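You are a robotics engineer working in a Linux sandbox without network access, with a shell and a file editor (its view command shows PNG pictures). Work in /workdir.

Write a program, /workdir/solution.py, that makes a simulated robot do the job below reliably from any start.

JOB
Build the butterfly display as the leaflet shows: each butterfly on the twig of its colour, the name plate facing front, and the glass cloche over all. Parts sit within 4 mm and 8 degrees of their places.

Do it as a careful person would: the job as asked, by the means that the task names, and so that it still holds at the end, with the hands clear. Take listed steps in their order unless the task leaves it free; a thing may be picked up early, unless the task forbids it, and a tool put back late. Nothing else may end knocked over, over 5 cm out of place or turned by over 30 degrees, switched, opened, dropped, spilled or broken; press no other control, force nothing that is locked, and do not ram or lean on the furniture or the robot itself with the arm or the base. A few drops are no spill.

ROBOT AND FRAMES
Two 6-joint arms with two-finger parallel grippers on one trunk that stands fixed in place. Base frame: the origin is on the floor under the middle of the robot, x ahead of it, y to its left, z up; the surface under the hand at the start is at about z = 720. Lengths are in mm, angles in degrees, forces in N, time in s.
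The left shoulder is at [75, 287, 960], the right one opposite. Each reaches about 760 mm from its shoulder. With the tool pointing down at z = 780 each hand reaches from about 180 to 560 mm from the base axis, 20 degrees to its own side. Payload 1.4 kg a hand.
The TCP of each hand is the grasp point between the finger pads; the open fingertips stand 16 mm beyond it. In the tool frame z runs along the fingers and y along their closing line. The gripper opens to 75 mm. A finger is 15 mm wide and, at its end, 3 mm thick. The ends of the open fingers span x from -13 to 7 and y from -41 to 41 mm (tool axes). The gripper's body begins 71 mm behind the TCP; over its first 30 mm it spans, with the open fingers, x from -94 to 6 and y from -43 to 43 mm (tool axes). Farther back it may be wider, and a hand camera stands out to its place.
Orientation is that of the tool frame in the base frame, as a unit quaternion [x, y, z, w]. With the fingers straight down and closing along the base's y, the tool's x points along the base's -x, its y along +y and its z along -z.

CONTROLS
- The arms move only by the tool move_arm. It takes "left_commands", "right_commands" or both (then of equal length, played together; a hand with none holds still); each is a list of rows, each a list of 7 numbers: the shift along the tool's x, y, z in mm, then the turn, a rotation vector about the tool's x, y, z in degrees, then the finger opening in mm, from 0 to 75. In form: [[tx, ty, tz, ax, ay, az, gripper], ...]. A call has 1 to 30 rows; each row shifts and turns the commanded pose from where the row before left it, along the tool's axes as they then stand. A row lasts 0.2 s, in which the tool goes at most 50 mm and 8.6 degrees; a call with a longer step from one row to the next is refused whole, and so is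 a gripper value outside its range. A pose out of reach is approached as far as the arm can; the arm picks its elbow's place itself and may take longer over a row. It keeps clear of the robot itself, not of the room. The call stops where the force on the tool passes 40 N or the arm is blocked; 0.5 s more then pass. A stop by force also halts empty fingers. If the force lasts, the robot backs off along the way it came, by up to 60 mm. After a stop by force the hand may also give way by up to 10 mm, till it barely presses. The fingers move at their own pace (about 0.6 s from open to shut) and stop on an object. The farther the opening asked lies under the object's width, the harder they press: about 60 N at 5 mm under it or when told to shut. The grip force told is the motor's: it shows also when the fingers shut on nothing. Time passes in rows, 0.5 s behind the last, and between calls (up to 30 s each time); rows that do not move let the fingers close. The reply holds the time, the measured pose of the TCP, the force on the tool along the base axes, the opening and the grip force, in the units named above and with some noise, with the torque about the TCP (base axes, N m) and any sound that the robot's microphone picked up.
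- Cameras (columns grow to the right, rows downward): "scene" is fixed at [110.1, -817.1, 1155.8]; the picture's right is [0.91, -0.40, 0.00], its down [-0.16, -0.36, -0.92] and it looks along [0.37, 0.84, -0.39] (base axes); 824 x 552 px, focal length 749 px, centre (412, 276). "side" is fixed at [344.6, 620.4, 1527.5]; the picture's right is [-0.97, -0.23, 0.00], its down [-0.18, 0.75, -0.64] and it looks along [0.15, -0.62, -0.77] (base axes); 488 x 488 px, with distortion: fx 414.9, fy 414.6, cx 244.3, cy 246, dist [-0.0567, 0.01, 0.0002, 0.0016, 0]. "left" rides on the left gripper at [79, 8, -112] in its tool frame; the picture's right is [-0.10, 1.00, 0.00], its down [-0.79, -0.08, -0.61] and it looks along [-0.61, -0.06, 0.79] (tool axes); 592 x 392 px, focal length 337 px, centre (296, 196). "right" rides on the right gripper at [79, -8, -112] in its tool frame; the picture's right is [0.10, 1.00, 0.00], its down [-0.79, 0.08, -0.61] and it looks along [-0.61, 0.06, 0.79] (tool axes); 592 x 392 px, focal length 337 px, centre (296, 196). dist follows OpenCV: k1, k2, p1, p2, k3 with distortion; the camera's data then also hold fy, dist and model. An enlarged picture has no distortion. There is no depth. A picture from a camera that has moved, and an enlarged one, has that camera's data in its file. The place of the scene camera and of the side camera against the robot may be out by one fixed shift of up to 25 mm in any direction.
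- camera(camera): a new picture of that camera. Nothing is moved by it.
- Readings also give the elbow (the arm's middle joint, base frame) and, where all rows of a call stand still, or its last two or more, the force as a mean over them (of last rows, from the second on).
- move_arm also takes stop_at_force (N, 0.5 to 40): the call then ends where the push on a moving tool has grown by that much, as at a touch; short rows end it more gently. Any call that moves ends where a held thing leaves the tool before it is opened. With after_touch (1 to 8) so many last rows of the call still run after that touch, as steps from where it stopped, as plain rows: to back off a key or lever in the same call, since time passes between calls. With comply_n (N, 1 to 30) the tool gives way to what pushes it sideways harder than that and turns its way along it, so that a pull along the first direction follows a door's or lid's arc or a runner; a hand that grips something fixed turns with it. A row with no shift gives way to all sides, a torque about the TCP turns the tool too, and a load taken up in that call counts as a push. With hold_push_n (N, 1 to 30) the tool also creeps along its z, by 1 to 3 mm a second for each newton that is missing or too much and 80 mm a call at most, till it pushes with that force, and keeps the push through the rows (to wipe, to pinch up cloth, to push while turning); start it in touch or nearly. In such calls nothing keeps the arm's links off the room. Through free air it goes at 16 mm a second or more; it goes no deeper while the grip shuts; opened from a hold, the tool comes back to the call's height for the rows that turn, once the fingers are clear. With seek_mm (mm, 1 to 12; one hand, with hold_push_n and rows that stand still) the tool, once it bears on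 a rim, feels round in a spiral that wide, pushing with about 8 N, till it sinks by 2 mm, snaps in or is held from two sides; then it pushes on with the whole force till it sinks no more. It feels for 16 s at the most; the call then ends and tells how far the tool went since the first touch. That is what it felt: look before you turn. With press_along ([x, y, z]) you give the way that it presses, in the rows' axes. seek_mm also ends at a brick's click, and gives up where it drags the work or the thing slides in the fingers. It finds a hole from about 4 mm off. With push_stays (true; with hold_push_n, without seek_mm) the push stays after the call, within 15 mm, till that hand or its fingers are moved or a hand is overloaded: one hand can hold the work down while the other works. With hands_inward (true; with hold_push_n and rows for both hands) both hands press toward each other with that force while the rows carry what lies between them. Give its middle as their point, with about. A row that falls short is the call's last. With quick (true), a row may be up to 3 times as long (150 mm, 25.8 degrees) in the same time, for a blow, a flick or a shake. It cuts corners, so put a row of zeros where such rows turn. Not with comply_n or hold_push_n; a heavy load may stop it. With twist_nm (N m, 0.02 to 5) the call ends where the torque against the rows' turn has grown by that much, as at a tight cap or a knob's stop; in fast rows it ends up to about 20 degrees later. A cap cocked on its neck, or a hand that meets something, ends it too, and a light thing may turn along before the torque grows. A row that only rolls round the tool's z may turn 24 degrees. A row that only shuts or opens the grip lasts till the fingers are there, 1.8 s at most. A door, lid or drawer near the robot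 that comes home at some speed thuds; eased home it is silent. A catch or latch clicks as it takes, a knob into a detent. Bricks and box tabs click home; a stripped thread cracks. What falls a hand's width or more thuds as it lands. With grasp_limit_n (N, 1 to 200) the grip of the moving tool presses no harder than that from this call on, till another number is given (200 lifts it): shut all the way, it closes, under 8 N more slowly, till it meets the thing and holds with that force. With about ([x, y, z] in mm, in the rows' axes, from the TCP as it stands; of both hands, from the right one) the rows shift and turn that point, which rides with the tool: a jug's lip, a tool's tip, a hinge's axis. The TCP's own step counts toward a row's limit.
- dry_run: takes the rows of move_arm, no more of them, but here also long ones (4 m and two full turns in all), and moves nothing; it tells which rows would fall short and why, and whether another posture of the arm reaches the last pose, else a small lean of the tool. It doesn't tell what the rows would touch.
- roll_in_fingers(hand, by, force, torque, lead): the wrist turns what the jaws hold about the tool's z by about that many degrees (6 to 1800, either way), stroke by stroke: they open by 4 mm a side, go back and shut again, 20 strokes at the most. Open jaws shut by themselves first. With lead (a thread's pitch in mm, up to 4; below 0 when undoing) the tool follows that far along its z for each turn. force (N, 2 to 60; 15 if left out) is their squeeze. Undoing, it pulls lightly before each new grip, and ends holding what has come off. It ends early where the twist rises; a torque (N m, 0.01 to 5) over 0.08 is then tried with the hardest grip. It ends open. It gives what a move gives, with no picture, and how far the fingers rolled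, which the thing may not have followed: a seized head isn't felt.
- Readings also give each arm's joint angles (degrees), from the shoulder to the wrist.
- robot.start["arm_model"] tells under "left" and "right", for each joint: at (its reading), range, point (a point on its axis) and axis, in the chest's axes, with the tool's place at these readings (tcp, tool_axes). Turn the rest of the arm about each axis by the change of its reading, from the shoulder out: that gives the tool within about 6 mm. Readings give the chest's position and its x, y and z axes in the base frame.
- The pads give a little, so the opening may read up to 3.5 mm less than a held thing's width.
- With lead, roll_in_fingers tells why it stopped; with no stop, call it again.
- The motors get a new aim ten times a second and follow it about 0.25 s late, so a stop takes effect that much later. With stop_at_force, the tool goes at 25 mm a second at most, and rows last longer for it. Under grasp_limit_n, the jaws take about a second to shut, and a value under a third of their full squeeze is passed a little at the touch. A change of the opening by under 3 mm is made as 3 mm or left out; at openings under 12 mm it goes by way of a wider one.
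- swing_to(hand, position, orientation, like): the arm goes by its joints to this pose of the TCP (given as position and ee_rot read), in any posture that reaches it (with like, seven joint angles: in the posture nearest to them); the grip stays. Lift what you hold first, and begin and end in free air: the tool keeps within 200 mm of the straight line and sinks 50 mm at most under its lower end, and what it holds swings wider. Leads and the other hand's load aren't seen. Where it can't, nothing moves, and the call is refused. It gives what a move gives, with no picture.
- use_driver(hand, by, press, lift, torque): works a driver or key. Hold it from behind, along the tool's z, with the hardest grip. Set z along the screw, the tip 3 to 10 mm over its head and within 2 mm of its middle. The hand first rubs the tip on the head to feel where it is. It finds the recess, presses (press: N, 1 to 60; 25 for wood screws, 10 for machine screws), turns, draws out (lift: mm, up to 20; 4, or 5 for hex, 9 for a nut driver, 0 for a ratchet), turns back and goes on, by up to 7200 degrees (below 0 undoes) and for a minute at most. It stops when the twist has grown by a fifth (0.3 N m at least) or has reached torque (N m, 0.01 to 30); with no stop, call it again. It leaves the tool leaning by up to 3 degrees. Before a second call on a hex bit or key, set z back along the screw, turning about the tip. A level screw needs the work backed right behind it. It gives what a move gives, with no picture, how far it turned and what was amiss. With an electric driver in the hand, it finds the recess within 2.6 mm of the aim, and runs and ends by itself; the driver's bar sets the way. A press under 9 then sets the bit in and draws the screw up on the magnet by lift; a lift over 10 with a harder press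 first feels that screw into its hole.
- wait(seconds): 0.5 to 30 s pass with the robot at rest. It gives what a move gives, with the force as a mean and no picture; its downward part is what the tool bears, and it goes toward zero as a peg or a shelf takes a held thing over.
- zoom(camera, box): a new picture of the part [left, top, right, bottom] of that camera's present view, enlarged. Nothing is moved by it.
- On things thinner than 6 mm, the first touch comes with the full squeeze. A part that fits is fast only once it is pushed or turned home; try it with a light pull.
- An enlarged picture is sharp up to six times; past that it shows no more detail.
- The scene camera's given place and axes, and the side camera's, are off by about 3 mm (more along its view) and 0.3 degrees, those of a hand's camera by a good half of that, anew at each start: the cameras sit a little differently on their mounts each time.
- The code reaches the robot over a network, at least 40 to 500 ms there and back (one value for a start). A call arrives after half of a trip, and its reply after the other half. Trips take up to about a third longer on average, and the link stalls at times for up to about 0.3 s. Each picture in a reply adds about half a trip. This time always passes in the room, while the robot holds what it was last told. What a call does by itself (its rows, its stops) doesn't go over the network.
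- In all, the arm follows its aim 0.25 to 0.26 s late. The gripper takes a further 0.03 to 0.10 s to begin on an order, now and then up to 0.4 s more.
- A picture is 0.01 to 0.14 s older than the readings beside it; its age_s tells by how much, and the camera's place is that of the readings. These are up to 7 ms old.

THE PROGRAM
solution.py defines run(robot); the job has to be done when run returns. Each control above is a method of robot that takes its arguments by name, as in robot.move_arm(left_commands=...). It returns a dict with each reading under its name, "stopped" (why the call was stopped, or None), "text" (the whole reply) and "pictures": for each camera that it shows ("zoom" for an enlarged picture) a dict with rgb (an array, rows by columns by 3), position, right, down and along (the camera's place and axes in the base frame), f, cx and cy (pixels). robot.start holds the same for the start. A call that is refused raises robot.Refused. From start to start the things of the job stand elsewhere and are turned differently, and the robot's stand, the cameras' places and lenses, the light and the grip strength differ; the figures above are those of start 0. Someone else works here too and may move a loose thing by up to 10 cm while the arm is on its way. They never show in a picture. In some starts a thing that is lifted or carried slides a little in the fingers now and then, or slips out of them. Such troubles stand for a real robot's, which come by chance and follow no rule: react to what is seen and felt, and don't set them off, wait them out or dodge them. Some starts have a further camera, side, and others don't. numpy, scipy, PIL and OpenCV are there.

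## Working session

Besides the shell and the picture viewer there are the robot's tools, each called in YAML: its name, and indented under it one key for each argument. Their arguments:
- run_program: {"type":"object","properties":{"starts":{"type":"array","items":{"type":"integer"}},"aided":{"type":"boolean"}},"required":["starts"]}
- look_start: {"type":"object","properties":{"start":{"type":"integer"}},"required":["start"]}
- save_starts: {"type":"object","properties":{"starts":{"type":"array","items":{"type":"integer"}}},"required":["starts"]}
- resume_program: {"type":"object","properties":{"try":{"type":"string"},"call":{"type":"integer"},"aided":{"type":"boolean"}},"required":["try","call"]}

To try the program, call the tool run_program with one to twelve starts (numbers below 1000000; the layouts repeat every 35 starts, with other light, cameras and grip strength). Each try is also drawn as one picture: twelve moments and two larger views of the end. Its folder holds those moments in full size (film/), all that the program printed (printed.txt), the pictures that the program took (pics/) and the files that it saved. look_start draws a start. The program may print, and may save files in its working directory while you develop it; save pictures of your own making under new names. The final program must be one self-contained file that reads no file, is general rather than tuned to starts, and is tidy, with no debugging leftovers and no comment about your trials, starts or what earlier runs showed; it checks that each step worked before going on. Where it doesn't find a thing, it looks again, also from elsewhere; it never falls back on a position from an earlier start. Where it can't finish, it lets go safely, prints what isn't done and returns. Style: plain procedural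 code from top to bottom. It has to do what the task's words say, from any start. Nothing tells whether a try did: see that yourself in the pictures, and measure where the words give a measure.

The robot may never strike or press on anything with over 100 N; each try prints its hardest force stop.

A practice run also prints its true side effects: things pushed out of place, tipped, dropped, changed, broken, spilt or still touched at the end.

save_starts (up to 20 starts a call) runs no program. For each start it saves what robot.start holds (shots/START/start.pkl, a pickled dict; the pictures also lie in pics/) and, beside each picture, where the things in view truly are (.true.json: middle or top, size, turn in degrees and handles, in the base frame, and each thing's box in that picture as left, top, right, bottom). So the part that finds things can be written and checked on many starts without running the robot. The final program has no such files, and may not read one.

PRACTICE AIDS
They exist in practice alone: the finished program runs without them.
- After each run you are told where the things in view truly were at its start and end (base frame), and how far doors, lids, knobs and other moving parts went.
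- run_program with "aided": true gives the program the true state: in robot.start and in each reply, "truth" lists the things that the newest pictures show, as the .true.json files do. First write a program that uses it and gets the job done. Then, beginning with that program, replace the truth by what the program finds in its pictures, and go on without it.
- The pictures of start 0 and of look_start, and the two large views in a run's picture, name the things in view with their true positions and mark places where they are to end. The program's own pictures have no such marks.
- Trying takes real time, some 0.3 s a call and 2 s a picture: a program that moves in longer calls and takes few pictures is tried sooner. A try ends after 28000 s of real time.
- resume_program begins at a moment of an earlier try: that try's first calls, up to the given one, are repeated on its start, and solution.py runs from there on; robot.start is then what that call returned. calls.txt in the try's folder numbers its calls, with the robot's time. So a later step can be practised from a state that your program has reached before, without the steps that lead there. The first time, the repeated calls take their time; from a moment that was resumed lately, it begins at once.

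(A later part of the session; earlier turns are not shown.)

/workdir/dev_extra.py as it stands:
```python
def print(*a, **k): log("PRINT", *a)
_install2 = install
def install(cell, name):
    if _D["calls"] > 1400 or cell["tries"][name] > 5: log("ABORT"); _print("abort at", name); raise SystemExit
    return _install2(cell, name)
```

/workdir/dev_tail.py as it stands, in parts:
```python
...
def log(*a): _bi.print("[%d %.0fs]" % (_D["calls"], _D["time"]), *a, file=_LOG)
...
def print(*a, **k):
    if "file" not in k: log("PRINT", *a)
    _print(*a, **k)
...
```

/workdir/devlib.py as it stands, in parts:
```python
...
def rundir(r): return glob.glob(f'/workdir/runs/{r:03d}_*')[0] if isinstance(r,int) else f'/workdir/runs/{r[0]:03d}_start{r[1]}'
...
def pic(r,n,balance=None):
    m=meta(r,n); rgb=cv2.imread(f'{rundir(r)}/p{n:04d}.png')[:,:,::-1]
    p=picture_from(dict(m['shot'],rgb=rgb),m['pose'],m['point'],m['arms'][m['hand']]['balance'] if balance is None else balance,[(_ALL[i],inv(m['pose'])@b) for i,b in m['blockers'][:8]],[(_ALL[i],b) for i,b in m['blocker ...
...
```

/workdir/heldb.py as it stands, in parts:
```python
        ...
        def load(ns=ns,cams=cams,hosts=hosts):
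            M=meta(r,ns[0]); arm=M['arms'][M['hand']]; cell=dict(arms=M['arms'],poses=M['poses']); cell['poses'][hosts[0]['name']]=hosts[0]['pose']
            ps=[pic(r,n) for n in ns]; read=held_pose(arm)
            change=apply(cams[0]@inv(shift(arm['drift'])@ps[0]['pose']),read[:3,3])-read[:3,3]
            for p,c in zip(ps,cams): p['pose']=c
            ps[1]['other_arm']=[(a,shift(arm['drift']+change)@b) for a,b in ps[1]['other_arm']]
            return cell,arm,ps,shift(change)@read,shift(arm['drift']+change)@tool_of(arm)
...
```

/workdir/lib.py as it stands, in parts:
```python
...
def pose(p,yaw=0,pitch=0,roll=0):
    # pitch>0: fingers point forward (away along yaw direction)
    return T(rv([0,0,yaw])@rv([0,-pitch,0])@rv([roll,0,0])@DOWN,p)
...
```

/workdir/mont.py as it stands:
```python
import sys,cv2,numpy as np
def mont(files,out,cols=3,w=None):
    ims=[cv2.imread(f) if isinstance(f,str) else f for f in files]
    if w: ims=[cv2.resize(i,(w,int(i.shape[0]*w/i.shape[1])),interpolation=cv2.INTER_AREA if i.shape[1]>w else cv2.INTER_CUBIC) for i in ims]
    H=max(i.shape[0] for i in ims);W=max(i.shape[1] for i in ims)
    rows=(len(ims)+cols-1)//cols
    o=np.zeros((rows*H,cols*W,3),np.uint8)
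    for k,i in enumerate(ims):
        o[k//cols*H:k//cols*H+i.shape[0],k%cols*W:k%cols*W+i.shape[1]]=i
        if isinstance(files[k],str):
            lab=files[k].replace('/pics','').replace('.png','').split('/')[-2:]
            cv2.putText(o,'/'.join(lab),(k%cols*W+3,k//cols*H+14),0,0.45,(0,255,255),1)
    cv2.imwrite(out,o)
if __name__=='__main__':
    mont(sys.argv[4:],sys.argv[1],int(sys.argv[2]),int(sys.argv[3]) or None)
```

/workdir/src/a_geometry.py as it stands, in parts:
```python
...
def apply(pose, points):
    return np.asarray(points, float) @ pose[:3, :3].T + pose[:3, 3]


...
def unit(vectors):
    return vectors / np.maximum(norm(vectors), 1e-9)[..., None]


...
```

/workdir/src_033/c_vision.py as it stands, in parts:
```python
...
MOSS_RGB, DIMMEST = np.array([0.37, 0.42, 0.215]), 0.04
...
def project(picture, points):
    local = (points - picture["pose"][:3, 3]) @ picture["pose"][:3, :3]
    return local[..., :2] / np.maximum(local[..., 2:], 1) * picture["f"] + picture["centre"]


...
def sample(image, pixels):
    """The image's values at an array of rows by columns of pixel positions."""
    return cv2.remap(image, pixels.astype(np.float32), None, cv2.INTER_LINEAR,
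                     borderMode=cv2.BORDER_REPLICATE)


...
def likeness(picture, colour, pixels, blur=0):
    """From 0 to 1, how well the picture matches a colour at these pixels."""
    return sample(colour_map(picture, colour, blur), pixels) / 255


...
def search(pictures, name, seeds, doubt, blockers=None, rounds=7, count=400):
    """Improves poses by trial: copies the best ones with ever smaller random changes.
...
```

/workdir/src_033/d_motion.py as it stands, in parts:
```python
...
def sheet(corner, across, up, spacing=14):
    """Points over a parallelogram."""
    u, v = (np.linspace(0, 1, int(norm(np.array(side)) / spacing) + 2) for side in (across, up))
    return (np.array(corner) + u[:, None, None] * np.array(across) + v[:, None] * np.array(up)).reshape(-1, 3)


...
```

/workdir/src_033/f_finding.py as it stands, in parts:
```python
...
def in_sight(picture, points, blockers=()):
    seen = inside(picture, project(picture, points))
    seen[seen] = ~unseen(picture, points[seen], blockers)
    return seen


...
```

View /workdir/v/a.png

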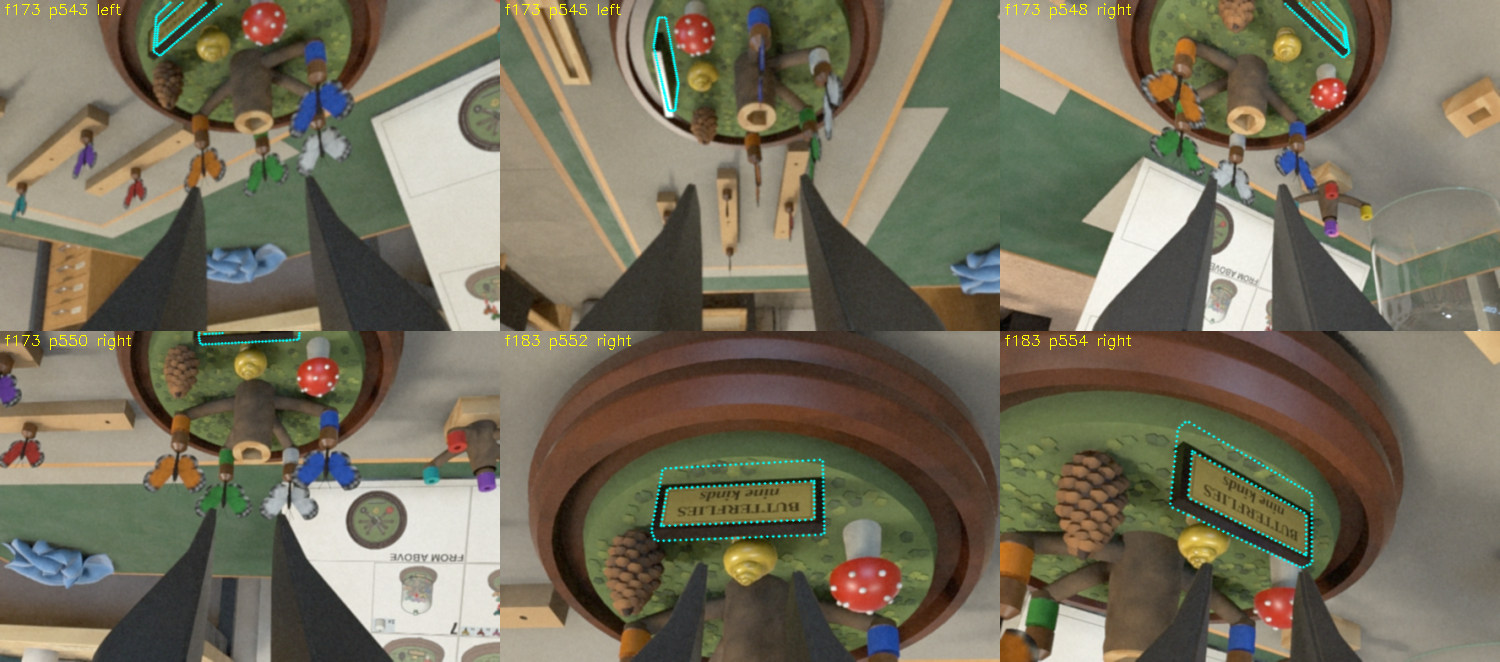

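```bash
cd /workdir && cat src/e_looking.py; cat devlib.py | head -80
```

```text
# ----------------------------------------------------------------- looking

def photograph(cell, arm, point, radius):
    """A picture by this hand's camera, enlarged to a ball round a point."""
    local = apply(inv(tool_of(arm) @ arm["camera"]), point)
    half = np.clip(radius * arm["f"] / max(local[2], 1) / arm["size"][1], 1 / 12, 0.5) * arm["size"]
    middle = np.clip(arm["centre"] + arm["f"] * local[:2] / max(local[2], 1), half, arm["size"] - half)
    reply = cell["robot"].zoom(camera=arm["hand"], box=[*map(float, middle - half), *map(float, middle + half)])
    shot = reply["pictures"]["zoom"]
    joints = joints_for(arm["hand"], camera_of(shot) @ inv(arm["lens"]))
    fingers = [(piece, inv(arm["camera"]) @ place) for piece, place in hand_pieces(arm["width"])[:8]]
    other = other_arm(cell, arm)
    picture = picture_from(shot, true_tool(arm, joints) @ arm["camera"], point, arm["balance"], fingers,
                           arm_pieces(other, other["joints"], other["width"]))
    return dict(picture, joints=joints, play=arm["play"])


def standing_pieces(cell, without=()):
    """The pieces of all things at rest that can hide something."""
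    return [piece for name, pose in cell["poses"].items() if name not in without
            for piece in placed_pieces(name, pose)]


def viewpoints(arm, point, distances, pitches):
    """Reachable joint angles that show a point beyond the fingertips, with the camera's places."""
    yaw, pitch, distance = (grid.ravel() for grid in
                            np.meshgrid(np.arange(-120, 121, 12.0), pitches, distances))
    tools = pointing(yaw, pitch)
    cameras = tools @ arm["camera"]
    eyes = point - distance[:, None] * (cameras[:, :3, :3] @ unit(np.array([0, -0.3, 1])))
    tools[:, :3, 3] = eyes - cameras[:, :3, 3]
    joints = rough_joints(arm, tools)
    reachable = joint_room(joints) > 4
    return joints[reachable], eyes[reachable]


def go_to_best(cell, arm, joints, costs, gap=25):
    """Travels to the cheapest of these postures that is clear; tells whether there was one.

    The hand rather keeps well away from the glass, which may have been moved.
    """
    other = other_arm(cell, arm)
    if "cloche" in cell["poses"]:
        tools = inv(cell["poses"]["cloche"]) @ true_tool(arm, joints)
        corners = HAND_CORNERS @ np.swapaxes(tools[:, :3, :3], 1, 2) + tools[:, None, :3, 3]
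        inside_by = np.minimum(190 - norm(corners[..., :2]), 225 - corners[..., 2]).max(axis=1)
        costs = costs + np.interp(inside_by, (0, 10, 100), (0, 10, 30))
    cloud = obstacles(cell, arm, other_at=other["joints"] if other["holds"] else REST)
    clear = (goal for goal in joints[np.argsort(costs)] if clearance(carried_pieces(arm, goal), cloud, gap) >= gap)
    return any(try_travel(cell, arm, goal) for goal in itertools.islice(clear, 8))


def look_at(cell, arm, point, radius, count, distances, side=np.zeros(3)):
    """Pictures of a ball round a point, from directions that differ well and lie toward a side."""
    pictures, other = [], other_arm(cell, arm)
    if norm(tool_of(other)[:2, 3] - point[:2]) < 300:
        stand_back(cell, other)
    joints, eyes = viewpoints(arm, point, distances, (-8, 4, 14, 24, 34))
    blind = hidden(point, eyes, [(piece, pose) for piece, pose in standing_pieces(cell)
                                 if depth_in(piece, apply(inv(pose), [point]))[0] < -3])
    for _ in range(count):
        costs = (np.abs(joints - arm["joints"]).max(axis=1) / 8 + norm(eyes - point) / 12 + 25 * blind
                 - 70 * np.minimum(unit(eyes - point) @ side, 0.6))
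        for picture in pictures:
            apart = np.degrees(np.arccos(np.clip(unit(eyes - point) @ unit(picture["pose"][:3, 3] - point), -1, 1)))
            costs += np.maximum(40 - apart, 0) ** 2 / 20
        if not go_to_best(cell, arm, joints, costs):
            raise Trouble("the %s hand finds no place to look from" % arm["hand"])
        pictures.append(photograph(cell, arm, point, radius))
    return pictures


def blobs(picture, colour, least):
    """Rays to the patches of a colour, largest first, with their areas in square radians."""
    mask = (colour_map(picture, colour, 1) > 127).astype(np.uint8)
    _, _, stats, middles = cv2.connectedComponentsWithStats(mask)
    areas = stats[1:, cv2.CC_STAT_AREA] / picture["f"] ** 2
    order = [index for index in np.argsort(-areas) if areas[index] > least]
    return rays(picture, middles[1:][order]), areas[order]


def sight_base(picture, guess, doubt):
    """The base's pose in one picture, with the weights of its six values; None if unsure."""
    for _ in range(3):
        pose = search([picture], "base", [guess], doubt, [])[0]
        turns = fit_edges([picture], "base", pose, (20, 10), reaches=(5, 4, 3, 2))["pose"] @ spin(2, np.arange(0, 360, 1.5))
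        pose = turns[colour_scores([picture], [SPOTS["base"]], turns, 2).argmax()]
        fit = fit_edges([picture], "base", pose, (20, 10), reaches=(4, 3, 2.5, 1.5, 1, 0.7), slack=(0.4, 0.04))
        if fit["support"] > 0.72:
            return fit["pose"], np.linalg.cholesky(inv(inv(fit["information"])[:6, :6])).T
    return None


def find_base(cell):
    """Looks over the table for the moss and makes the base's frame the table frame."""
    for point, hand in itertools.product(((490, -50, 0), (430, 100, 0), (520, -200, 0)), HANDS[::-1]):
        arm, point = cell["arms"][hand], np.array(point, float)
        joints, eyes = viewpoints(arm, point, (360, 390), (4, 16))
        travel(cell, arm, joints[np.abs(joints - REST).max(axis=1).argmin()])
        picture = photograph(cell, arm, point, 190)
        eye = picture["pose"][:3, 3]
        for ray in blobs(picture, "moss", 0.01)[0][:3]:
            middle = eye - ray * eye[2] / ray[2]
            sighting = sight_base(photograph(cell, arm, middle, 100), shift(middle), (12, 2))
            if sighting:
                base = shift(sighting[0][:2, 3].tolist() + [0]) @ spin(2, heading(sighting[0][:, 0]))
                for each in cell["arms"].values():
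                    each["mount"] = inv(base) @ each["mount"]
                cell["poses"].update(base=np.eye(4), tray=np.eye(4))
                return
        travel(cell, arm, REST)
    raise Trouble("the base was not found")


def fit_arm(arm, start, sightings, pictures):
    """Fits an arm's mounting, joint offsets, camera and lead to sightings of the base and of its fingertips."""
    shoulder, middle, tips = shift(SHOULDER[arm["hand"]]), SHAPES["base"]["middle"], SHAPES["fingertips"]["middle"]
    joints, play, seen, weights = map(np.array, zip(*sightings))
    views = [dict(picture, pose=arm["lens"], fingers=[], other_arm=[]) for picture in pictures]
    fingers = fit_edges(views, "fingertips", np.eye(4), (4, 0.01), reaches=FAR + (0.6, 0.6), slack=(0.05, 0.01))
    tips_seen = apply(inv(arm["lens"]) @ fingers["pose"], tips)
    tip_weights = (fingers["support"] > 0.4) / np.array([0.3, 0.3, 0.7])
    doubts = np.r_[np.repeat([25, 2, 1.5, 2.5, 1.5, 0.2], 3), 4, 4]

    def tuned(values):
        return dict(mount=start @ shoulder @ twist(values[:6]) @ inv(shoulder), offsets=values[6:12],
                    camera=arm["lens"] @ twist(values[12:18]), lead=values[18:] + values[9:11] * (4.2, -1.5))

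    def residuals(values):
        trial = dict(arm, play=play, **tuned(values))
        bases = true_tool(trial, joints) @ trial["camera"] @ seen
        errors = np.c_[bases[:, :3, :3] @ middle + bases[:, :3, 3] - middle, turn_of(bases)]
        return np.r_[(weights @ errors[..., None]).ravel(), values / doubts,
                     (apply(inv(trial["camera"]), tips) - tips_seen) * tip_weights]

    arm.update(tuned(least_squares(residuals, np.zeros(20), 7, 2.5)))


def calibrate(cell, arm):
    """Learns an arm's errors and its camera's colour cast from pictures of the base in ten postures.

    Tells whether the base stayed in sight.
    """
    start, sightings, pictures, greens, misses = arm["mount"], [], [], [], 0
    while len(sightings) < 10:
        if misses > 3 or len(pictures) > 20:
            return False
        early = len(sightings) < 2
        joints, eyes = viewpoints(arm, np.zeros(3), (330, 400) if early else (250, 320, 400), (-8, 4, 16, 28, 38))
        tips = true_tool(arm, joints)[:, 2, 3]
        costs = np.abs(joints - arm["joints"]).max(axis=1) / 8 + 1000 * (tips < (150 if early else 100))
        if pictures:
            costs -= np.min([norm((joints - each["joints"]) * (2, 1, 1, 1, 1, 0.5)) for each in pictures], axis=0)
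        any(go_to_best(cell, arm, joints, costs, gap) for gap in ((50, 35, 25) if early else (25,)))
        picture = photograph(cell, arm, np.zeros(3), 130 if early else 95)
        sighting = sight_base(picture, np.eye(4), (15, 2) if len(sightings) < 3 else (5, 1))
        pictures.append(picture)
        misses = 0 if sighting else misses + 1
        if sighting:
            sightings.append((picture["joints"], picture["play"], inv(picture["pose"]) @ sighting[0], sighting[1]))
            fit_arm(arm, start, sightings, pictures)
            moss = project(picture, apply(sighting[0], ring(55, 0)))
            greens.append(np.exp(np.median(sample(picture["log"], moss[None])[0], axis=0)) - DIMMEST)
    arm["balance"] = arm["balance"] * MOSS_RGB / np.median(greens, axis=0)
    stand_back(cell, arm)
    return True
# development helpers on top of the production modules
import glob,pickle,time,sys,os
sys.path.insert(0,'/workdir')
for f in sorted(glob.glob('/workdir/src/*.py')): exec(compile(open(f).read(),f,'exec'))
from mont import mont
np.set_printoptions(precision=2,suppress=True,linewidth=170)
def draw(picture,bodies,blockers=(),scale=1,cam=None,crop=None):
    p=dict(picture); p['pose']=picture['pose'] if cam is None else cam
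    I=np.clip(np.maximum(np.exp(p['log'])-.04,0)[:,:,::-1]**.75*255,0,255).astype('u1'); I=cv2.resize(I,None,fx=scale,fy=scale,interpolation=cv2.INTER_CUBIC)
    for b in bodies:
        oth=[x for o in bodies if o is not b for x in placed_pieces(o['name'],o['pose'])]
        X=outline(p,b['name'],b['pose'],oth+list(blockers))[0]
        for u in (project(p,apply(b['pose'],X))+.5)*scale-.5: cv2.circle(I,tuple((u*4).astype(int)),4,(255,255,0),-1,cv2.LINE_AA,2)
    return I
def old(run):
    import meas
    out={}
    for n,p in meas.loadc(run).items():
        if p['cam'] not in HANDS: continue
        w=p['last'][p['cam']+'_width']
        out[n]=lambda p=p,w=w:picture_from(dict(p,rgb=meas.img(p)),p['T'],np.ones(3),[(a,p['tool'][p['cam']]@b) for a,b in hand_pieces(w)[:8]])
    return out
def show(pose): return np.r_[pose[:3,3],turn_of(pose)]
_ALL=[*FINGERS[-1],*FINGERS[1],*PALM,*ARM_PIECES.values()]
def rundir(r): return glob.glob(f'/workdir/runs/{r:03d}_*')[0] if isinstance(r,int) else f'/workdir/runs/{r[0]:03d}_start{r[1]}'
def numbers(r): return sorted(int(f[-8:-4]) for f in glob.glob(rundir(r)+'/p[0-9]*.pkl'))
def meta(r,n):
    m=pickle.load(open(f'{rundir(r)}/p{n:04d}.pkl','rb'))
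    for a in m['arms'].values(): a.setdefault('lead',np.zeros(2))
    return m
def pic(r,n,balance=None):
    m=meta(r,n); rgb=cv2.imread(f'{rundir(r)}/p{n:04d}.png')[:,:,::-1]
    p=picture_from(dict(m['shot'],rgb=rgb),m['pose'],m['point'],m['arms'][m['hand']]['balance'] if balance is None else balance,[(_ALL[i],inv(m['pose'])@b) for i,b in m['blockers'][:8]],[(_ALL[i],b) for i,b in m['blockers'][8:]]); p.update(n=n,hand=m['hand']); return p
def true_base(s):
    import json
    b=[x for x in json.load(open(glob.glob(f'/workdir/shots/{s}/pics/*scene.true.json')[0]))['things'] if 'base' in x['name']][0]
    return shift(*b['centre'][:2],765)@spin(2,b['yaw']+90)
```

```bash
cd /workdir && cat > rates.py <<'EOF'
import glob,re,sys,collections
import numpy as np
first=int(sys.argv[1])
d=collections.defaultdict(list)
for f in sorted(glob.glob('runs/*/log.txt')):
    run=f.split('/')[1]
    if int(run[:3])<first: continue
    L=open(f).read().split('\n')
    for i,l in enumerate(L):
        m=re.search(r'is_seated (.*?) (True|False) \[(.*?)\]',l)
        if not m: continue
        name=m.group(1); e=np.array(m.group(3).split(),float)
        if np.abs(e[:3]).max()>15: continue
        p=re.search(r'match #(\d+) \[(.*?)\] %s .* r([\d.]+) s([\d.]+)'%name,L[i-1])
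        if p: d[name].append((float(p.group(3)),float(p.group(4)),m.group(2),run,p.group(1),len(p.group(2).split(',')),e))
for n,v in d.items():
    v.sort(key=lambda x:x[0])
    r=np.array([x[0] for x in v])
    print(n,len(v),np.percentile(r,[0,2,10,50]).round(2),[(x[0],x[1],x[3][:3]+'/'+x[3][9:],x[4]) for x in v[:4]])
    for x in v:
        if x[2]=='False': print('      F',x)
EOF
python3 rates.py 30 | cut -c1-220
```

```text
snail 80 [0.63 0.7  0.75 0.84] [(0.63, 0.68, '032/44', '40'), (0.7, 0.8, '032/54', '84'), (0.7, 0.81, '035/115', '44'), (0.72, 0.84, '032/55', '66')]
toadstool 80 [0.71 0.73 0.75 0.8 ] [(0.71, 0.77, '035/110', '77'), (0.72, 0.74, '033/86', '165'), (0.73, 0.8, '032/52', '75'), (0.73, 0.79, '035/110', '291')]
name plate 79 [0.41 0.45 0.48 0.58] [(0.41, 0.9, '035/110', '192'), (0.45, 0.91, '034/73', '83'), (0.45, 0.83, '035/115', '90'), (0.46, 0.87, '032/54', '122')]
      F (0.56, 0.73, 'False', '035_start121', '173', 4, array([ 2.4,  3.7, -3. ,  1.5, -1.6,  0.8]))
fir cone 79 [0.7  0.71 0.75 0.83] [(0.7, 0.69, '035/121', '167'), (0.71, 0.7, '032/54', '116'), (0.71, 0.7, '032/58', '103'), (0.71, 0.77, '035/106', '14')]
lower branch 23 [0.72 0.73 0.76 0.8 ] [(0.72, 0.75, '035/110', '120'), (0.75, 0.79, '035/121', '107'), (0.76, 0.8, '032/54', '136'), (0.77, 0.82, '035/106', '103')]
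blue butterfly 58 [0.58 0.63 0.64 0.7 ] [(0.58, 0.62, '033/86', '290'), (0.63, 0.62, '033/89', '264'), (0.63, 0.69, '035/115', '189'), (0.64, 0.66, '033/93', '285')]
      F (0.69, 0.73, 'False', '035_start123', '125', 1, array([ 0.4,  3.1, -2. , -0.2, -0.5, -7.1]))
      F (0.83, 0.84, 'False', '035_start123', '120', 2, array([ 1.1, -0. , -0.6, -0.6, -0.9, -7.6]))
white butterfly 53 [0.42 0.51 0.54 0.71] [(0.42, 0.7, '035/110', '297'), (0.51, 0.75, '035/74', '276'), (0.52, 0.59, '033/87', '276'), (0.52, 0.73, '034/83', '133')]
green butterfly 53 [0.41 0.42 0.54 0.7 ] [(0.41, 0.57, '033/93', '289'), (0.42, 0.61, '033/89', '268'), (0.48, 0.47, '034/88', '396'), (0.5, 0.58, '033/79', '272')]
      F (0.54, 0.5, 'False', '035_start123', '366', 4, array([ 5.4, -0.5,  2.4, -3.9, -6.1,  2.1]))
orange butterfly 56 [0.53 0.54 0.63 0.68] [(0.53, 0.56, '034/88', '229'), (0.53, 0.5, '035/110', '184'), (0.61, 0.69, '035/115', '300'), (0.63, 0.61, '033/79', '274')]
      F (0.53, 0.56, 'False', '034_start88', '229', 1, array([-2. ,  1.8,  0.7, -6.7, -7.6,  3.4]))
      F (0.66, 0.69, 'False', '035_start110', '180', 2, array([ 0. ,  0.4, -0.4, -0. , -3.3,  5.2]))
      F (0.67, 0.66, 'False', '034_start88', '225', 2, array([-0.1,  0.3,  0.2, -0.5, -1. , -6.2]))
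upper branch 16 [0.76 0.77 0.79 0.82] [(0.76, 0.83, '034/83', '199'), (0.78, 0.79, '034/88', '271'), (0.8, 0.82, '035/110', '214'), (0.82, 0.84, '033/86', '189')]
pink butterfly 32 [0.43 0.52 0.61 0.72] [(0.43, 0.81, '034/77', '214'), (0.58, 0.75, '034/88', '400'), (0.6, 0.7, '033/86', '298'), (0.61, 0.76, '035/115', '302')]
      F (0.67, 0.66, 'False', '035_start110', '227', 2, array([ 0.5, -0.3, -0.6, -0.4, -0.3,  5.1]))
yellow butterfly 35 [0.51 0.54 0.66 0.73] [(0.51, 0.59, '034/83', '225'), (0.56, 0.58, '034/83', '290'), (0.65, 0.72, '033/93', '226'), (0.66, 0.61, '033/86', '223')]
      F (0.65, 0.72, 'False', '033_start93', '226', 1, array([ 0.9, -0.9, -0.1, -0.3,  0.3,  5.9]))
      F (0.73, 0.68, 'False', '033_start93', '222', 2, array([ 0.6, -0.8,  0.3, -1.2,  0. ,  5.5]))
      F (0.73, 0.77, 'False', '035_start123', '277', 1, array([ 2.2, -2.9, -1.5, -2.8, -1.2, 38.5]))
purple butterfly 31 [0.58 0.6  0.65 0.72] [(0.58, 0.59, '034/83', '292'), (0.61, 0.68, '035/110', '307'), (0.65, 0.68, '033/90', '281'), (0.65, 0.68, '034/83', '244')]
teal butterfly 32 [0.49 0.53 0.58 0.66] [(0.49, 0.5, '033/86', '304'), (0.56, 0.69, '033/87', '290'), (0.56, 0.63, '035/115', '308'), (0.58, 0.61, '035/106', '292')]
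red butterfly 32 [0.58 0.59 0.66 0.72] [(0.58, 0.58, '034/83', '270'), (0.6, 0.61, '034/83', '296'), (0.64, 0.62, '033/86', '280'), (0.66, 0.69, '034/77', '284')]
cloche 16 [0.63 0.63 0.63 0.67] [(0.63, 0.67, '033/89', '299'), (0.63, 0.67, '033/93', '322'), (0.63, 0.67, '035/74', '309'), (0.66, 0.74, '033/79', '305')]
```

```bash
cd /workdir && cat sh.py; grep -n "gold\|olive" src/*.py; cat dev_tail.py | head -120
```

```text
# sh.py RUN START items...   item = #fit  or picture number
import sys
from devlib import *
r=(int(sys.argv[1]),int(sys.argv[2])); L=pickle.load(open(rundir(r)+'/log.pkl','rb')); out=[]; W=int(os.environ.get('W',592)); COLS=int(os.environ.get('C',3))
for it in sys.argv[3:]:
    if it[0]=='f':
        call,ns,bodies,cams=L['fits'][int(it[1:])]
        for n,cam in zip(ns,cams):
            p=pic(r,n); I=draw(p,bodies,(),1,cam) if not os.environ.get('RAW') else draw(p,[]); out.append((I,f'{it} p{n} {p["hand"]}'))
    else: p=pic(r,int(it)); out.append((draw(p,[]),f'p{it} {p["hand"]}'))
ims=[]
for I,t in out:
    I=cv2.resize(I,(W,W*392//592),interpolation=cv2.INTER_AREA if W<592 else cv2.INTER_CUBIC); cv2.putText(I,t,(4,14),0,.5,(0,255,255),1); ims.append(I)
while len(ims)%COLS: ims.append(ims[0]*0)
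cv2.imwrite('/workdir/v/a.png',np.vstack([np.hstack(ims[i:i+COLS]) for i in range(0,len(ims),COLS)]))
src/b_shapes.py:181:                             lathe([(6, 8), (6, 12)], "olive")], ring(11, 12), ring(11, 31)),
src/b_shapes.py:183:                         box((-2.53, -2.47), (-25, 25), (10, 27), "gold")]),
src/c_vision.py:11:    "yellow": (47, 8, 0.62, 1, 0.25, 1), "gold": (40, 6, 0.6, 0.9, 0.2, 0.85),
src/c_vision.py:12:    "olive": (42, 10, 0.45, 0.8, 0.12, 0.6), "brown": (24, 5, 0.53, 0.88, 0.08, 0.48),
src/c_vision.py:251:FAINT = ("stem", "wood", "olive", "black")
src/f_finding.py:7:               "toadstool": ("red",), "snail": ("shell",), "fir cone": ("scales",), "name plate": ("gold",),


# ======================================================= development logging
import pickle as _pk, time as _tm, traceback as _tb, os as _os
np.set_printoptions(precision=2, suppress=True, linewidth=200)
_D = dict(n=0, calls=0, t0=_tm.time(), time=0, cell=None)
_LOG = open("log.txt", "w", buffering=1)
import builtins as _bi
def log(*a): _bi.print("[%d %.0fs]" % (_D["calls"], _D["time"]), *a, file=_LOG)
def _show(pose): return np.r_[pose[:3, 3], turn_of(pose)]
class _Proxy:
    def __init__(s, r): s.r = r; s.start = r.start; s.Refused = r.Refused
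    def __getattr__(s, name):
        def f(**k):
            r = getattr(s.r, name)(**k); _D["calls"] += 1; _D["reply"] = r; _D["time"] = r.get("time", _D["time"])
            if name == "move_arm":
                h = "left" if "left_commands" in k else "right"
                _D.setdefault("moves", []).append((_D["calls"], h, k, {a: b for a, b in r.items() if a != "pictures"}, _D["cell"]["arms"][h]["command"].copy()))
                odd = [l for l in r["text"].split("\n") if ":" not in l or any(w in l.lower() for w in ("reach", "short", "sound", "heard", "thud", "click", "seek", "felt"))]
                if r["stopped"] or odd: log("   !", h, r["stopped"], odd)
            return r
        return f
_PIECES = {id(p): i for i, p in enumerate([*FINGERS[-1], *FINGERS[1], *PALM, *ARM_PIECES.values()])}
_photograph = photograph
def photograph(cell, arm, point, radius):
    p = _photograph(cell, arm, point, radius); p["n"] = _D["calls"]; shot = _D["reply"]["pictures"]["zoom"]
    cv2.imwrite("p%04d.png" % p["n"], shot["rgb"][:, :, ::-1])
    _pk.dump(dict(shot={a: b for a, b in shot.items() if a != "rgb"}, pose=p["pose"], hand=arm["hand"], point=point, radius=radius, arms=cell["arms"], poses=cell["poses"],
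                  blockers=[(_PIECES[id(a)], p["pose"] @ b) for a, b in p["fingers"]] + [(_PIECES[id(a)], b) for a, b in p["other_arm"]]), open("p%04d.pkl" % p["n"], "wb"))
    return p
def _trace(name, fmt):
    g = globals().get(name)
    if g is None: return
    def f(*a, **k):
        t = _tm.time()
        try: r = g(*a, **k)
        except Trouble as e: log(name, "TROUBLE", e); raise
        try: log(name, fmt(r, *a, **k), "(%.1fs)" % (_tm.time() - t))
        except Exception as e: log(name, "fmt error", repr(e))
        return r
    globals()[name] = f
def _record(pictures, name, pose):
    _D.setdefault("fits", []).append((_D["calls"], [p.get("n") for p in pictures], [dict(name=name, pose=pose)], [p["pose"] for p in pictures]))
    return "#%d %s" % (len(_D["fits"]) - 1, [p.get("n") for p in pictures])
_fit_edges = fit_edges
def fit_edges(pictures, name, *a, **k):
    r = _fit_edges(pictures, name, *a, **k); _D["last"] = (_D.get("last", []) + [r])[-14:]; return r
def _match_text(r, cell, pictures, name, pose, doubt, slack=None):
    f = [f for f in _D["last"] if np.allclose(f["pose"], r[0])][0]
    return "%s %s %s d%s r%.2f s%.2f" % (_record(f["pictures"], name, r[0]), name, _show(r[0]).round(1), np.r_[r[0][:3, 3] - pose[:3, 3], turn_of(r[0] @ inv(pose))].round(1), r[1], f["support"])
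def _reg_text(r, cell, pictures, host, blockers=()):
    if r is None: return "%s %s NONE" % (_record(pictures, host, cell["poses"][host]), host)
    c = cell["poses"][host][:3, 3]
    return "%s %s s%.2f tilt %.1f yaw %.1f %s" % (_record(r, host, cell["poses"][host]), host, _D["last"][-1]["support"], tilt_of(cell["poses"][host]), turn_of(cell["poses"][host])[2], " ".join(str((apply(a["pose"] @ inv(b["pose"]), c) - c).round(1)) for a, b in zip(r, pictures)))
_match = match
_trace("match", _match_text)
_trace("registered", _reg_text)
_trace("fit_held", lambda r, cell, pictures, name, start: "%s s%.2f d%s" % (_record(r["pictures"], name, r["pose"]).split(" [")[0], r["support"], _show(inv(start) @ r["pose"]).round(1)))
_trace("observe", lambda r, cell, arm, host, place: "off %s drift %s" % (_show(inv(cell["poses"][host] @ place) @ r[0]).round(1), r[1].round(1)))
_trace("follow_base", lambda r, cell, pictures: "%s fit %s s%.2f" % (_show(cell["poses"]["base"]).round(1), _show(_D["last"][-1]["pose"]).round(1), _D["last"][-1]["support"]))
_guesses, _loud = guesses, match
def guesses(cell, pictures, name):
    global match
    match = _match
    try: g = _guesses(cell, pictures, name)
    finally: match = _loud
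    log("guesses", name, np.array([x[1] for x in g]), (middle_of(name, g[0][0]).round(), "tilt %.0f" % tilt_of(g[0][0])) if g else None); return g
def _grip_text(T):
    y = heading(T[:, 1]) - 90; d = spin(2, -y) @ T
    return "%s y%.0f p%.0f" % ((T @ [0, 0, 14, 1])[:3].round().astype(int), wrap(y), np.degrees(np.arctan2(d[0, 2], -d[2, 2])))
_trace("plan", lambda m, cell, name, regrip=False: m and "%s merit %.0f %s %s %s" % (name, m["merit"] + 20, m["hand"], _grip_text(m["tool"]), "" if m["final"] else "STOP HANDOVER" if m["end"] is None else "STOP %s" % _show(m["end"]).round()))
_trace("plan_hand_over", lambda r, cell, giver: "%s w%.0f %s at %s" % (r[1]["hand"], r[1]["width"], _grip_text(r[1]["tool"]), _show(r[0]).round()))
_trace("take", lambda r, cell, name, move: "width %.1f" % cell["arms"][move["hand"]]["width"])
_trace("sink", lambda r, cell, arm, host, place, entry: "%s" % (held_pose(arm)[:3, 3] - (cell["poses"][host] @ place)[:3, 3]).round(1))
_trace("is_seated", lambda r, cell, name: "%s %s %s" % (name, r, _show(inv(seat_of(cell, name)) @ cell["poses"][name]).round(1)))
for _n in ("put", "locate", "set_down", "review"): _trace(_n, lambda r, *a, **k: "")
_install = install
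def install(cell, name):
    _pk.dump({k: v for k, v in cell.items() if k != "robot"}, open("cp%04d.pkl" % _D["calls"], "wb")); log("=====", name)
    return _install(cell, name)
_print = _bi.print
def print(*a, **k):
    if "file" not in k: log("PRINT", *a)
    _print(*a, **k)
_trace("calibrate", lambda r, cell, arm: (r, arm["hand"], arm["offsets"], arm["lead"], _show(arm["mount"]), _show(inv(arm["lens"]) @ arm["camera"])))
_new_arm = new_arm
_send = send
def send(cell, *a, **k):
    _D["cell"] = cell
    return _send(cell, *a, **k)
exec(open("/workdir/dev_extra.py").read())
_run = run
def run(robot):
    try: _run(_Proxy(robot))
    except SystemExit: pass
    except Exception: log(_tb.format_exc()); print(_tb.format_exc().strip().split("\n")[-1])
    finally:
        _pk.dump({k: _D.get(k) for k in ("fits", "moves")}, open("log.pkl", "wb"))
        print("calls", _D["calls"], "robot time %.0f" % _D["time"], "real %.0f" % (_tm.time() - _D["t0"]), "cpu %.0f" % _tm.process_time(), "rss", __import__("resource").getrusage(0).ru_maxrss // 1024)
```

```bash
cd /workdir && cat > gold.py <<'EOF'
import re
from devlib import *
rows=[]
for f in sorted(glob.glob('runs/*/log.txt')):
    run=f.split('/')[1]
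    if int(run[:3])<30 or not os.path.exists(f[:-3]+'pkl'): continue
    r=(int(run[:3]),int(run[9:]))
    L=pickle.load(open(rundir(r)+'/log.pkl','rb'))
    out={0:[],1:[]}
    for l in open(f):
        p=re.search(r'match #(\d+) \[(.*?)\] name plate .* r([\d.]+) s([\d.]+)',l)
        if not p or float(p.group(4))<0.78: continue
        call,ns,bodies,cams=L['fits'][int(p.group(1))]; pose=bodies[0]['pose']
        for n,cam in zip(ns,cams):
            try: P=pic(r,n)
            except Exception: continue
            P['pose']=cam
            pts=apply(pose,sheet((-2.5,-23,11.5),(0,46,0),(0,0,14),1))
            facing=unit(cam[:3,3]-pts.mean(0))@-pose[:3,0]
            if facing<0.2: continue
            px=project(P,pts); ok=in_sight(P,pts)
            if ok.sum()<200: continue
            hsv=cv2.cvtColor(np.exp(sample(P['log'],px[ok][None]))-DIMMEST,cv2.COLOR_RGB2HSV)[0]
            out[int(pose[2,3]>-20)].append(np.r_[np.median(hsv,0),likeness(P,'gold',px[ok][None]).mean(),facing])
    for k in out:
        if out[k]: a=np.array(out[k]); print(r,k,len(a),'min',a.min(0),'max',a.max(0))
EOF
OMP_NUM_THREADS=1 python3 gold.py
```

```text
(32, 44) 0 1 min [36.09  0.8   0.36  0.91  0.56] max [36.09  0.8   0.36  0.91  0.56]
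(32, 44) 1 1 min [48.24  0.61  0.41  0.28  0.5 ] max [48.24  0.61  0.41  0.28  0.5 ]
(32, 51) 0 2 min [40.06  0.7   0.34  0.97  0.37] max [40.12  0.72  0.36  1.    0.57]
(32, 51) 1 3 min [44.66  0.61  0.44  0.74  0.22] max [46.54  0.63  0.52  0.98  0.61]
(32, 52) 0 2 min [41.18  0.7   0.38  1.    0.57] max [41.24  0.7   0.4   1.    0.61]
(32, 52) 1 1 min [44.79  0.63  0.36  0.99  0.44] max [44.79  0.63  0.36  0.99  0.44]
(32, 54) 0 4 min [38.4   0.73  0.31  0.96  0.49] max [40.19  0.75  0.36  0.99  0.59]
(32, 54) 1 2 min [48.14  0.58  0.45  0.05  0.31] max [49.5   0.58  0.47  0.33  0.41]
(32, 55) 0 2 min [37.81  0.76  0.33  0.96  0.43] max [38.48  0.78  0.35  1.    0.57]
(32, 55) 1 3 min [47.62  0.57  0.39  0.32  0.3 ] max [48.06  0.58  0.44  0.41  0.63]
(32, 58) 0 2 min [36.82  0.71  0.33  0.95  0.31] max [37.27  0.73  0.35  0.97  0.4 ]
(32, 58) 1 3 min [44.13  0.62  0.35  0.88  0.32] max [46.3   0.65  0.4   0.95  0.61]
(33, 79) 0 2 min [38.38  0.76  0.36  0.98  0.31] max [38.4   0.79  0.36  1.    0.57]
(33, 79) 1 9 min [44.96  0.63  0.35  0.8   0.27] max [46.5   0.65  0.44  1.    0.62]
(33, 86) 0 2 min [38.22  0.72  0.32  0.99  0.38] max [38.86  0.74  0.36  1.    0.58]
(33, 86) 1 8 min [46.23  0.58  0.36  0.36  0.28] max [47.99  0.6   0.44  0.83  0.61]
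(33, 87) 0 2 min [41.66  0.7   0.42  0.98  0.55] max [41.71  0.7   0.44  0.98  0.59]
(33, 87) 1 7 min [45.2   0.62  0.44  0.89  0.41] max [45.87  0.66  0.52  0.99  0.82]
(33, 89) 0 2 min [37.33  0.74  0.32  0.89  0.49] max [38.44  0.76  0.38  0.95  0.56]
(33, 89) 1 6 min [44.16  0.61  0.33  0.79  0.3 ] max [45.51  0.66  0.39  1.    0.63]
(33, 90) 0 2 min [36.15  0.75  0.34  0.94  0.37] max [36.42  0.78  0.35  1.    0.57]
(33, 90) 1 7 min [45.57  0.59  0.34  0.79  0.3 ] max [46.34  0.61  0.44  0.91  0.63]
(33, 93) 0 2 min [36.57  0.71  0.38  0.96  0.32] max [36.99  0.73  0.38  0.98  0.4 ]
(33, 93) 1 3 min [43.92  0.63  0.36  0.93  0.44] max [44.7   0.65  0.4   1.    0.57]
(34, 70) 0 2 min [39.57  0.71  0.38  0.98  0.49] max [39.89  0.71  0.4   1.    0.54]
(34, 70) 1 7 min [44.7   0.61  0.48  0.91  0.3 ] max [44.82  0.63  0.53  0.98  0.53]
(34, 73) 0 2 min [39.62  0.68  0.4   0.92  0.53] max [39.76  0.69  0.41  0.94  0.6 ]
(34, 73) 1 7 min [44.33  0.61  0.35  0.86  0.41] max [45.33  0.63  0.42  0.98  0.71]
(34, 74) 0 2 min [36.96  0.73  0.39  0.98  0.4 ] max [37.18  0.74  0.4   0.99  0.4 ]
(34, 74) 1 3 min [43.83  0.61  0.33  0.81  0.22] max [44.54  0.63  0.39  0.98  0.51]
(34, 77) 0 2 min [35.64  0.76  0.35  0.96  0.24] max [36.44  0.81  0.36  0.99  0.57]
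(34, 77) 1 9 min [45.16  0.59  0.31  0.64  0.21] max [46.51  0.62  0.43  0.92  0.63]
(34, 83) 1 7 min [42.69  0.63  0.42  0.91  0.33] max [43.99  0.66  0.51  0.99  0.63]
(34, 88) 0 2 min [43.07  0.63  0.44  0.98  0.65] max [43.59  0.64  0.48  0.99  0.67]
(34, 88) 1 5 min [45.64  0.6   0.42  0.77  0.3 ] max [46.07  0.6   0.45  0.88  0.54]
(35, 106) 0 2 min [41.96  0.66  0.44  0.99  0.62] max [42.19  0.66  0.47  0.99  0.64]
(35, 106) 1 5 min [46.67  0.58  0.41  0.25  0.29] max [48.39  0.6   0.52  0.73  0.62]
(35, 110) 0 2 min [44.8   0.64  0.54  0.91  0.61] max [45.35  0.64  0.55  0.98  0.64]
(35, 110) 1 6 min [47.57  0.59  0.56  0.29  0.31] max [48.19  0.6   0.66  0.47  0.62]
(35, 115) 0 2 min [41.92  0.67  0.41  1.    0.55] max [42.01  0.67  0.43  1.    0.6 ]
(35, 115) 1 7 min [44.97  0.61  0.35  0.8   0.41] max [46.45  0.64  0.48  0.99  0.71]
(35, 121) 0 2 min [38.87  0.73  0.35  0.97  0.37] max [39.72  0.75  0.38  1.    0.57]
(35, 121) 1 5 min [48.02  0.59  0.35  0.21  0.28] max [48.65  0.61  0.38  0.32  0.7 ]
(35, 123) 0 2 min [41.71  0.65  0.35  0.95  0.64] max [42.54  0.65  0.37  0.99  0.7 ]
(35, 123) 1 5 min [44.51  0.6   0.34  0.84  0.29] max [45.45  0.61  0.37  0.91  0.55]
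(35, 74) 0 2 min [37.62  0.73  0.37  0.99  0.4 ] max [37.89  0.74  0.41  0.99  0.4 ]
(35, 74) 1 6 min [45.    0.6   0.38  0.74  0.22] max [46.35  0.64  0.42  0.99  0.7 ]
```

```bash
cd /workdir && grep -hE "is_seated (purple|white)" runs/035_start115/log.txt | cut -c1-200; grep -n "def yaws_of" -A12 src/*.py; grep -n "def true_seat" -A8 src/*.py; grep -n "def seat_of" -A8 src/*.py; for f in runs/03[2-5]*/log.txt; do grep -A1 "===== name plate" $f | grep match | head -1 | sed 's/.* r/r/' | cut -c1-12; done | sort | head -8
```

```text
[387 580s] is_seated white butterfly False [-138.4 -331.1  -51.6   -0.6   -1.4   -0.6] (0.0s)
[391 587s] is_seated white butterfly False [-140.  -331.   -52.5   -0.6   -1.2   -0.4] (0.0s)
[422 623s] is_seated white butterfly True [-0.  -0.2 -0.   0.7 -2.  -0.3] (0.0s)
[543 783s] is_seated white butterfly True [ 0.4 -0.2  0.  -2.7  1.6 -5. ] (0.0s)
[676 972s] is_seated purple butterfly False [ -25.7 -186.1 -124.    -1.    -0.5   -2. ] (0.0s)
[682 982s] is_seated purple butterfly False [ -27.  -186.8 -124.5   -1.1   -0.4   -1.4] (0.0s)
[725 1033s] is_seated purple butterfly True [-0.  -0.   0.3  0.3 -3.3 -0.4] (0.0s)
[840 1187s] is_seated white butterfly True [ 2.  -0.3 -1.1 -0.5  0.4 -5.1] (0.0s)
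[840 1187s] is_seated purple butterfly True [ 0.6 -0.2 -0.3 -2.5 -2.7  4.6] (0.0s)
src/g_planning.py:71:def yaws_of(cell, name):
src/g_planning.py-72-    """By how much a part is turned in its seat, and by how much against the base."""
src/g_planning.py-73-    return turn_of(inv(np.array([seat_of(cell, name), true_seat(cell, name)])) @ cell["poses"][name])[:, 2]
src/g_planning.py-74-
src/g_planning.py-75-
src/g_planning.py-76-def reach_merits(cell, name, pose, tools):
src/g_planning.py-77-    """For each hand and grip, 0 or less: how far the joints stay from their limits at this pose."""
src/g_planning.py-78-    tools = pose @ tools
src/g_planning.py-79-    above = np.flatnonzero((tools[:, 2, :3] @ HAND_CORNERS.T).min(axis=1) + tools[:, 2, 3] > TABLE)
src/g_planning.py-80-    lift = shift(0, 0, CLOCHE_LIFT if name == "cloche" else LIFT)
src/g_planning.py-81-    stages = np.array([tools[above], tools[above] @ shift(0, 0, -BACK_OFF), lift @ tools[above]])
src/g_planning.py-82-    merits = np.full((2, len(tools)), NEVER)
src/g_planning.py-83-    for side, hand in enumerate(HANDS):
src/g_planning.py:65:def true_seat(cell, name):
src/g_planning.py-66-    """A part's seat with each branch in the middle of its play."""
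src/g_planning.py-67-    host, place, _ = SEATS[name]
src/g_planning.py-68-    return (true_seat(cell, host) if host in STANDS else cell["poses"][host]) @ place
src/g_planning.py-69-
src/g_planning.py-70-
src/g_planning.py-71-def yaws_of(cell, name):
src/g_planning.py-72-    """By how much a part is turned in its seat, and by how much against the base."""
src/g_planning.py-73-    return turn_of(inv(np.array([seat_of(cell, name), true_seat(cell, name)])) @ cell["poses"][name])[:, 2]
src/g_planning.py:60:def seat_of(cell, name):
src/g_planning.py-61-    host, place, _ = SEATS[name]
src/g_planning.py-62-    return cell["poses"][host] @ place
src/g_planning.py-63-
src/g_planning.py-64-
src/g_planning.py-65-def true_seat(cell, name):
src/g_planning.py-66-    """A part's seat with each branch in the middle of its play."""
src/g_planning.py-67-    host, place, _ = SEATS[name]
src/g_planning.py-68-    return (true_seat(cell, host) if host in STANDS else cell["poses"][host]) @ place
r0.69 s0.73 
r0.73 s0.88 
r0.74 s0.91 
r0.77 s0.94 
r0.78 s0.93 
r0.79 s0.90 
r0.79 s0.92 
r0.80 s0.95 
```

```bash
cd /workdir && sed -n '/===== purple/,/===== teal/p' runs/035_start115/log.txt | cut -c1-190; tail -60 runs/035_start115/log.txt | grep -E "purple|white" | cut -c1-190; ls runs/035_start115 | grep -vE "^(p|cp)[0-9]"
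```

```text
[672 966s] ===== purple butterfly
[676 972s] match #236 [674, 676] purple butterfly [ -18.5 -185.4  -31.9   -0.1   -0.4   -0.8] d[ 0.3 -0.1  0.1 -0.2  0.1 -0.8] r0.81 s0.78 (0.3s)
[676 972s] locate  (7.5s)
[676 972s] is_seated purple butterfly False [ -25.7 -186.1 -124.    -1.    -0.5   -2. ] (0.0s)
[676 972s] plan purple butterfly merit -10 right [ 0 -1 20] y-90 p-20  (0.5s)
[679 979s] match #237 [679] purple butterfly [ -19.7 -186.7  -32.5   -0.2   -0.4   -0.5] d[-1.2 -1.2 -0.5 -0.1  0.   0.3] r0.52 s0.92 (0.2s)
[682 982s] match #238 [682] purple butterfly [ -19.7 -186.1  -32.4   -0.2   -0.3   -0.2] d[-0.   0.6  0.1  0.   0.1  0.3] r0.69 s0.91 (0.1s)
[682 982s] is_seated purple butterfly False [ -27.  -186.8 -124.5   -1.1   -0.4   -1.4] (0.0s)
[690 993s] take width 10.6 (22.8s)
[697 1003s] registered #239 [696, 697] upper branch s0.76 tilt 0.4 yaw 1.1 [-1.8  0.9 -1. ] [-0.9  0.3  1.5] (0.5s)
[697 1003s] fit_held #240 s0.88 d[-0.2 -0.4  4.1 -0.2 -0.4  0. ] (0.3s)
[697 1003s] observe off [-3.9 -0.7 26.1  1.2 -0.6  0.2] drift [-1.7  0.8 -1. ] (2.6s)
[702 1009s] registered #241 [701, 702] upper branch s0.77 tilt 0.5 yaw 1.2 [ 0.6 -0.8 -0.4] [-0.9  0.3  1.6] (0.5s)
[702 1009s] fit_held #242 s0.89 d[ 0.2  0.3  0.2  0.1 -0.6  0. ] (0.3s)
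[702 1009s] observe off [ 0.2 -1.4 15.5 -0.2 -1.  -0.1] drift [-1.1 -0.1 -1.5] (2.6s)
[708 1015s] registered #243 [707, 708] upper branch s0.80 tilt 0.5 yaw 1.2 [-0.3  0.2  0.4] [-0.9  0.3  1.6] (0.1s)
[708 1015s] fit_held #244 s0.88 d[-0.5  0.2 -0.3  0.1  0.8 -0. ] (0.3s)
[708 1015s] observe off [-2.5  0.7 14.4  0.2  1.   0.1] drift [-1.4  0.1 -1.1] (2.1s)
[715 1023s] registered #245 [714, 715] upper branch s0.80 tilt 0.6 yaw 1.1 [-0.2  0.1  0.2] [-0.8 -0.2  1.3] (0.1s)
[715 1023s] fit_held #246 s0.86 d[ 0.4 -0.8 -0.2 -0.6 -0.2 -0. ] (0.3s)
[715 1023s] observe off [-0.5 -1.   3.7 -1.4  0.  -0.2] drift [-1.6  0.1 -0.8] (3.9s)
[720 1028s] registered #247 [719, 720] upper branch s0.82 tilt 0.7 yaw 1.0 [ 0.2 -0.1  0.9] [-0.9 -0.2  1.3] (0.1s)
[720 1028s] fit_held #248 s0.89 d[ 0.1 -0.6 -0.7 -0.6 -0.2 -0. ] (0.3s)
[720 1028s] observe off [ 0.2 -0.5  0.8 -1.4 -0.2 -0.1] drift [-1.2 -0.  -0.2] (3.9s)
[720 1028s] sink [-0.   0.2  0.6] (47.2s)
[723 1033s] put  (92.0s)
[725 1033s] registered #249 [724, 725] upper branch s0.80 tilt 0.7 yaw 0.9 [-0.3 -0.5  0.8] [-1.9  0.9 -0.6] (0.1s)
[725 1033s] match #250 [724, 725] purple butterfly [ 3.8 -0.5 95.2  0.9 -2.9  0.5] d[-0.1 -0.1  0.3  0.5 -3.4 -0.5] r0.81 s0.85 (0.2s)
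[725 1033s] is_seated purple butterfly True [-0.  -0.   0.3  0.3 -3.3 -0.4] (0.0s)
[725 1033s] ===== teal butterfly
[840 1187s] match #306 [833, 835, 838, 840] purple butterfly [ 3.7 -0.1 94.6 -2.8 -2.5  5.6] d[ 0.6 -0.1 -0.7 -2.9  0.7  5. ] r0.72 s0.78 (0.3s)
[840 1187s] is_seated purple butterfly True [ 0.6 -0.2 -0.3 -2.5 -2.7  4.6] (0.0s)
calls.txt
film
film.png
log.pkl
log.txt
pics
printed.txt
solution.py
```

```bash
cd /workdir && cat > yw.py <<'EOF'
import re,numpy as np
names='blue orange white green yellow red pink teal purple'.split()
T={74:(-92,[-94,-92,-93,-92,-92,-93,-94,-92,-95]),123:(-89,[-86,-88,-88,-87,-89,-87,-85,-89,-86]),106:(-89,[-90,-90,-89,-89,-90,-88,-87,-90,-89]),110:(-90,[-90,-86,-88,-89,-87,-86,-91,-90,-87]),115:(-90,[-91,-87,-96,-91,-88,-91,-91,-89,-83])}
E=[]
for s,(b,v) in T.items():
    txt=open(f'runs/035_start{s}/log.txt').read()
    row=[]
    for n,t in zip(names,v):
        m=re.findall(r'match #\d+ \[.*?\] %s butterfly \[(.*?)\]'%n,txt)[-1]
        e=np.array(m.split(),float); row.append('%s %d/%.1f(t%.0f)'%(n[:3],t-b,e[5],np.hypot(*e[3:5]))); E.append((t-b,e[5]))
    print(s,' '.join(row))
E=np.array(E); print(np.polyfit(E[:,1],E[:,0],1),np.std(E[:,0]-E[:,1]))
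EOF
python3 yw.py
```

```text
74 blu -2/-2.0(t2) ora 0/1.7(t4) whi -1/-0.1(t3) gre 0/-0.5(t4) yel 0/-0.1(t3) red -1/-0.6(t0) pin -2/-1.8(t4) tea 0/0.1(t3) pur -3/-2.4(t3)
123 blu 3/2.6(t3) ora 1/1.6(t4) whi 1/1.5(t4) gre 2/1.9(t4) yel 0/-0.6(t3) red 2/1.6(t0) pin 4/2.8(t4) tea 0/2.2(t2) pur 3/2.4(t2)
106 blu -1/-2.0(t5) ora -1/0.3(t3) whi 0/0.7(t4) gre 0/1.8(t3) yel -1/-1.2(t4) red 1/-0.2(t1) pin 2/2.6(t3) tea -1/-1.8(t2) pur 0/0.9(t3)
110 blu 0/-0.4(t4) ora 4/4.0(t5) whi 2/0.0(t3) gre 1/0.7(t6) yel 3/1.7(t2) red 4/3.6(t1) pin -1/-0.2(t4) tea 0/-0.7(t5) pur 3/1.2(t4)
115 blu -1/-0.7(t5) ora 3/3.2(t3) whi -6/-5.9(t1) gre -1/-2.0(t3) yel 2/1.8(t3) red -1/-0.5(t1) pin -1/-0.1(t4) tea 1/1.6(t1) pur 7/5.6(t4)
[0.99565812 0.01790017] 0.9092012503182378
```

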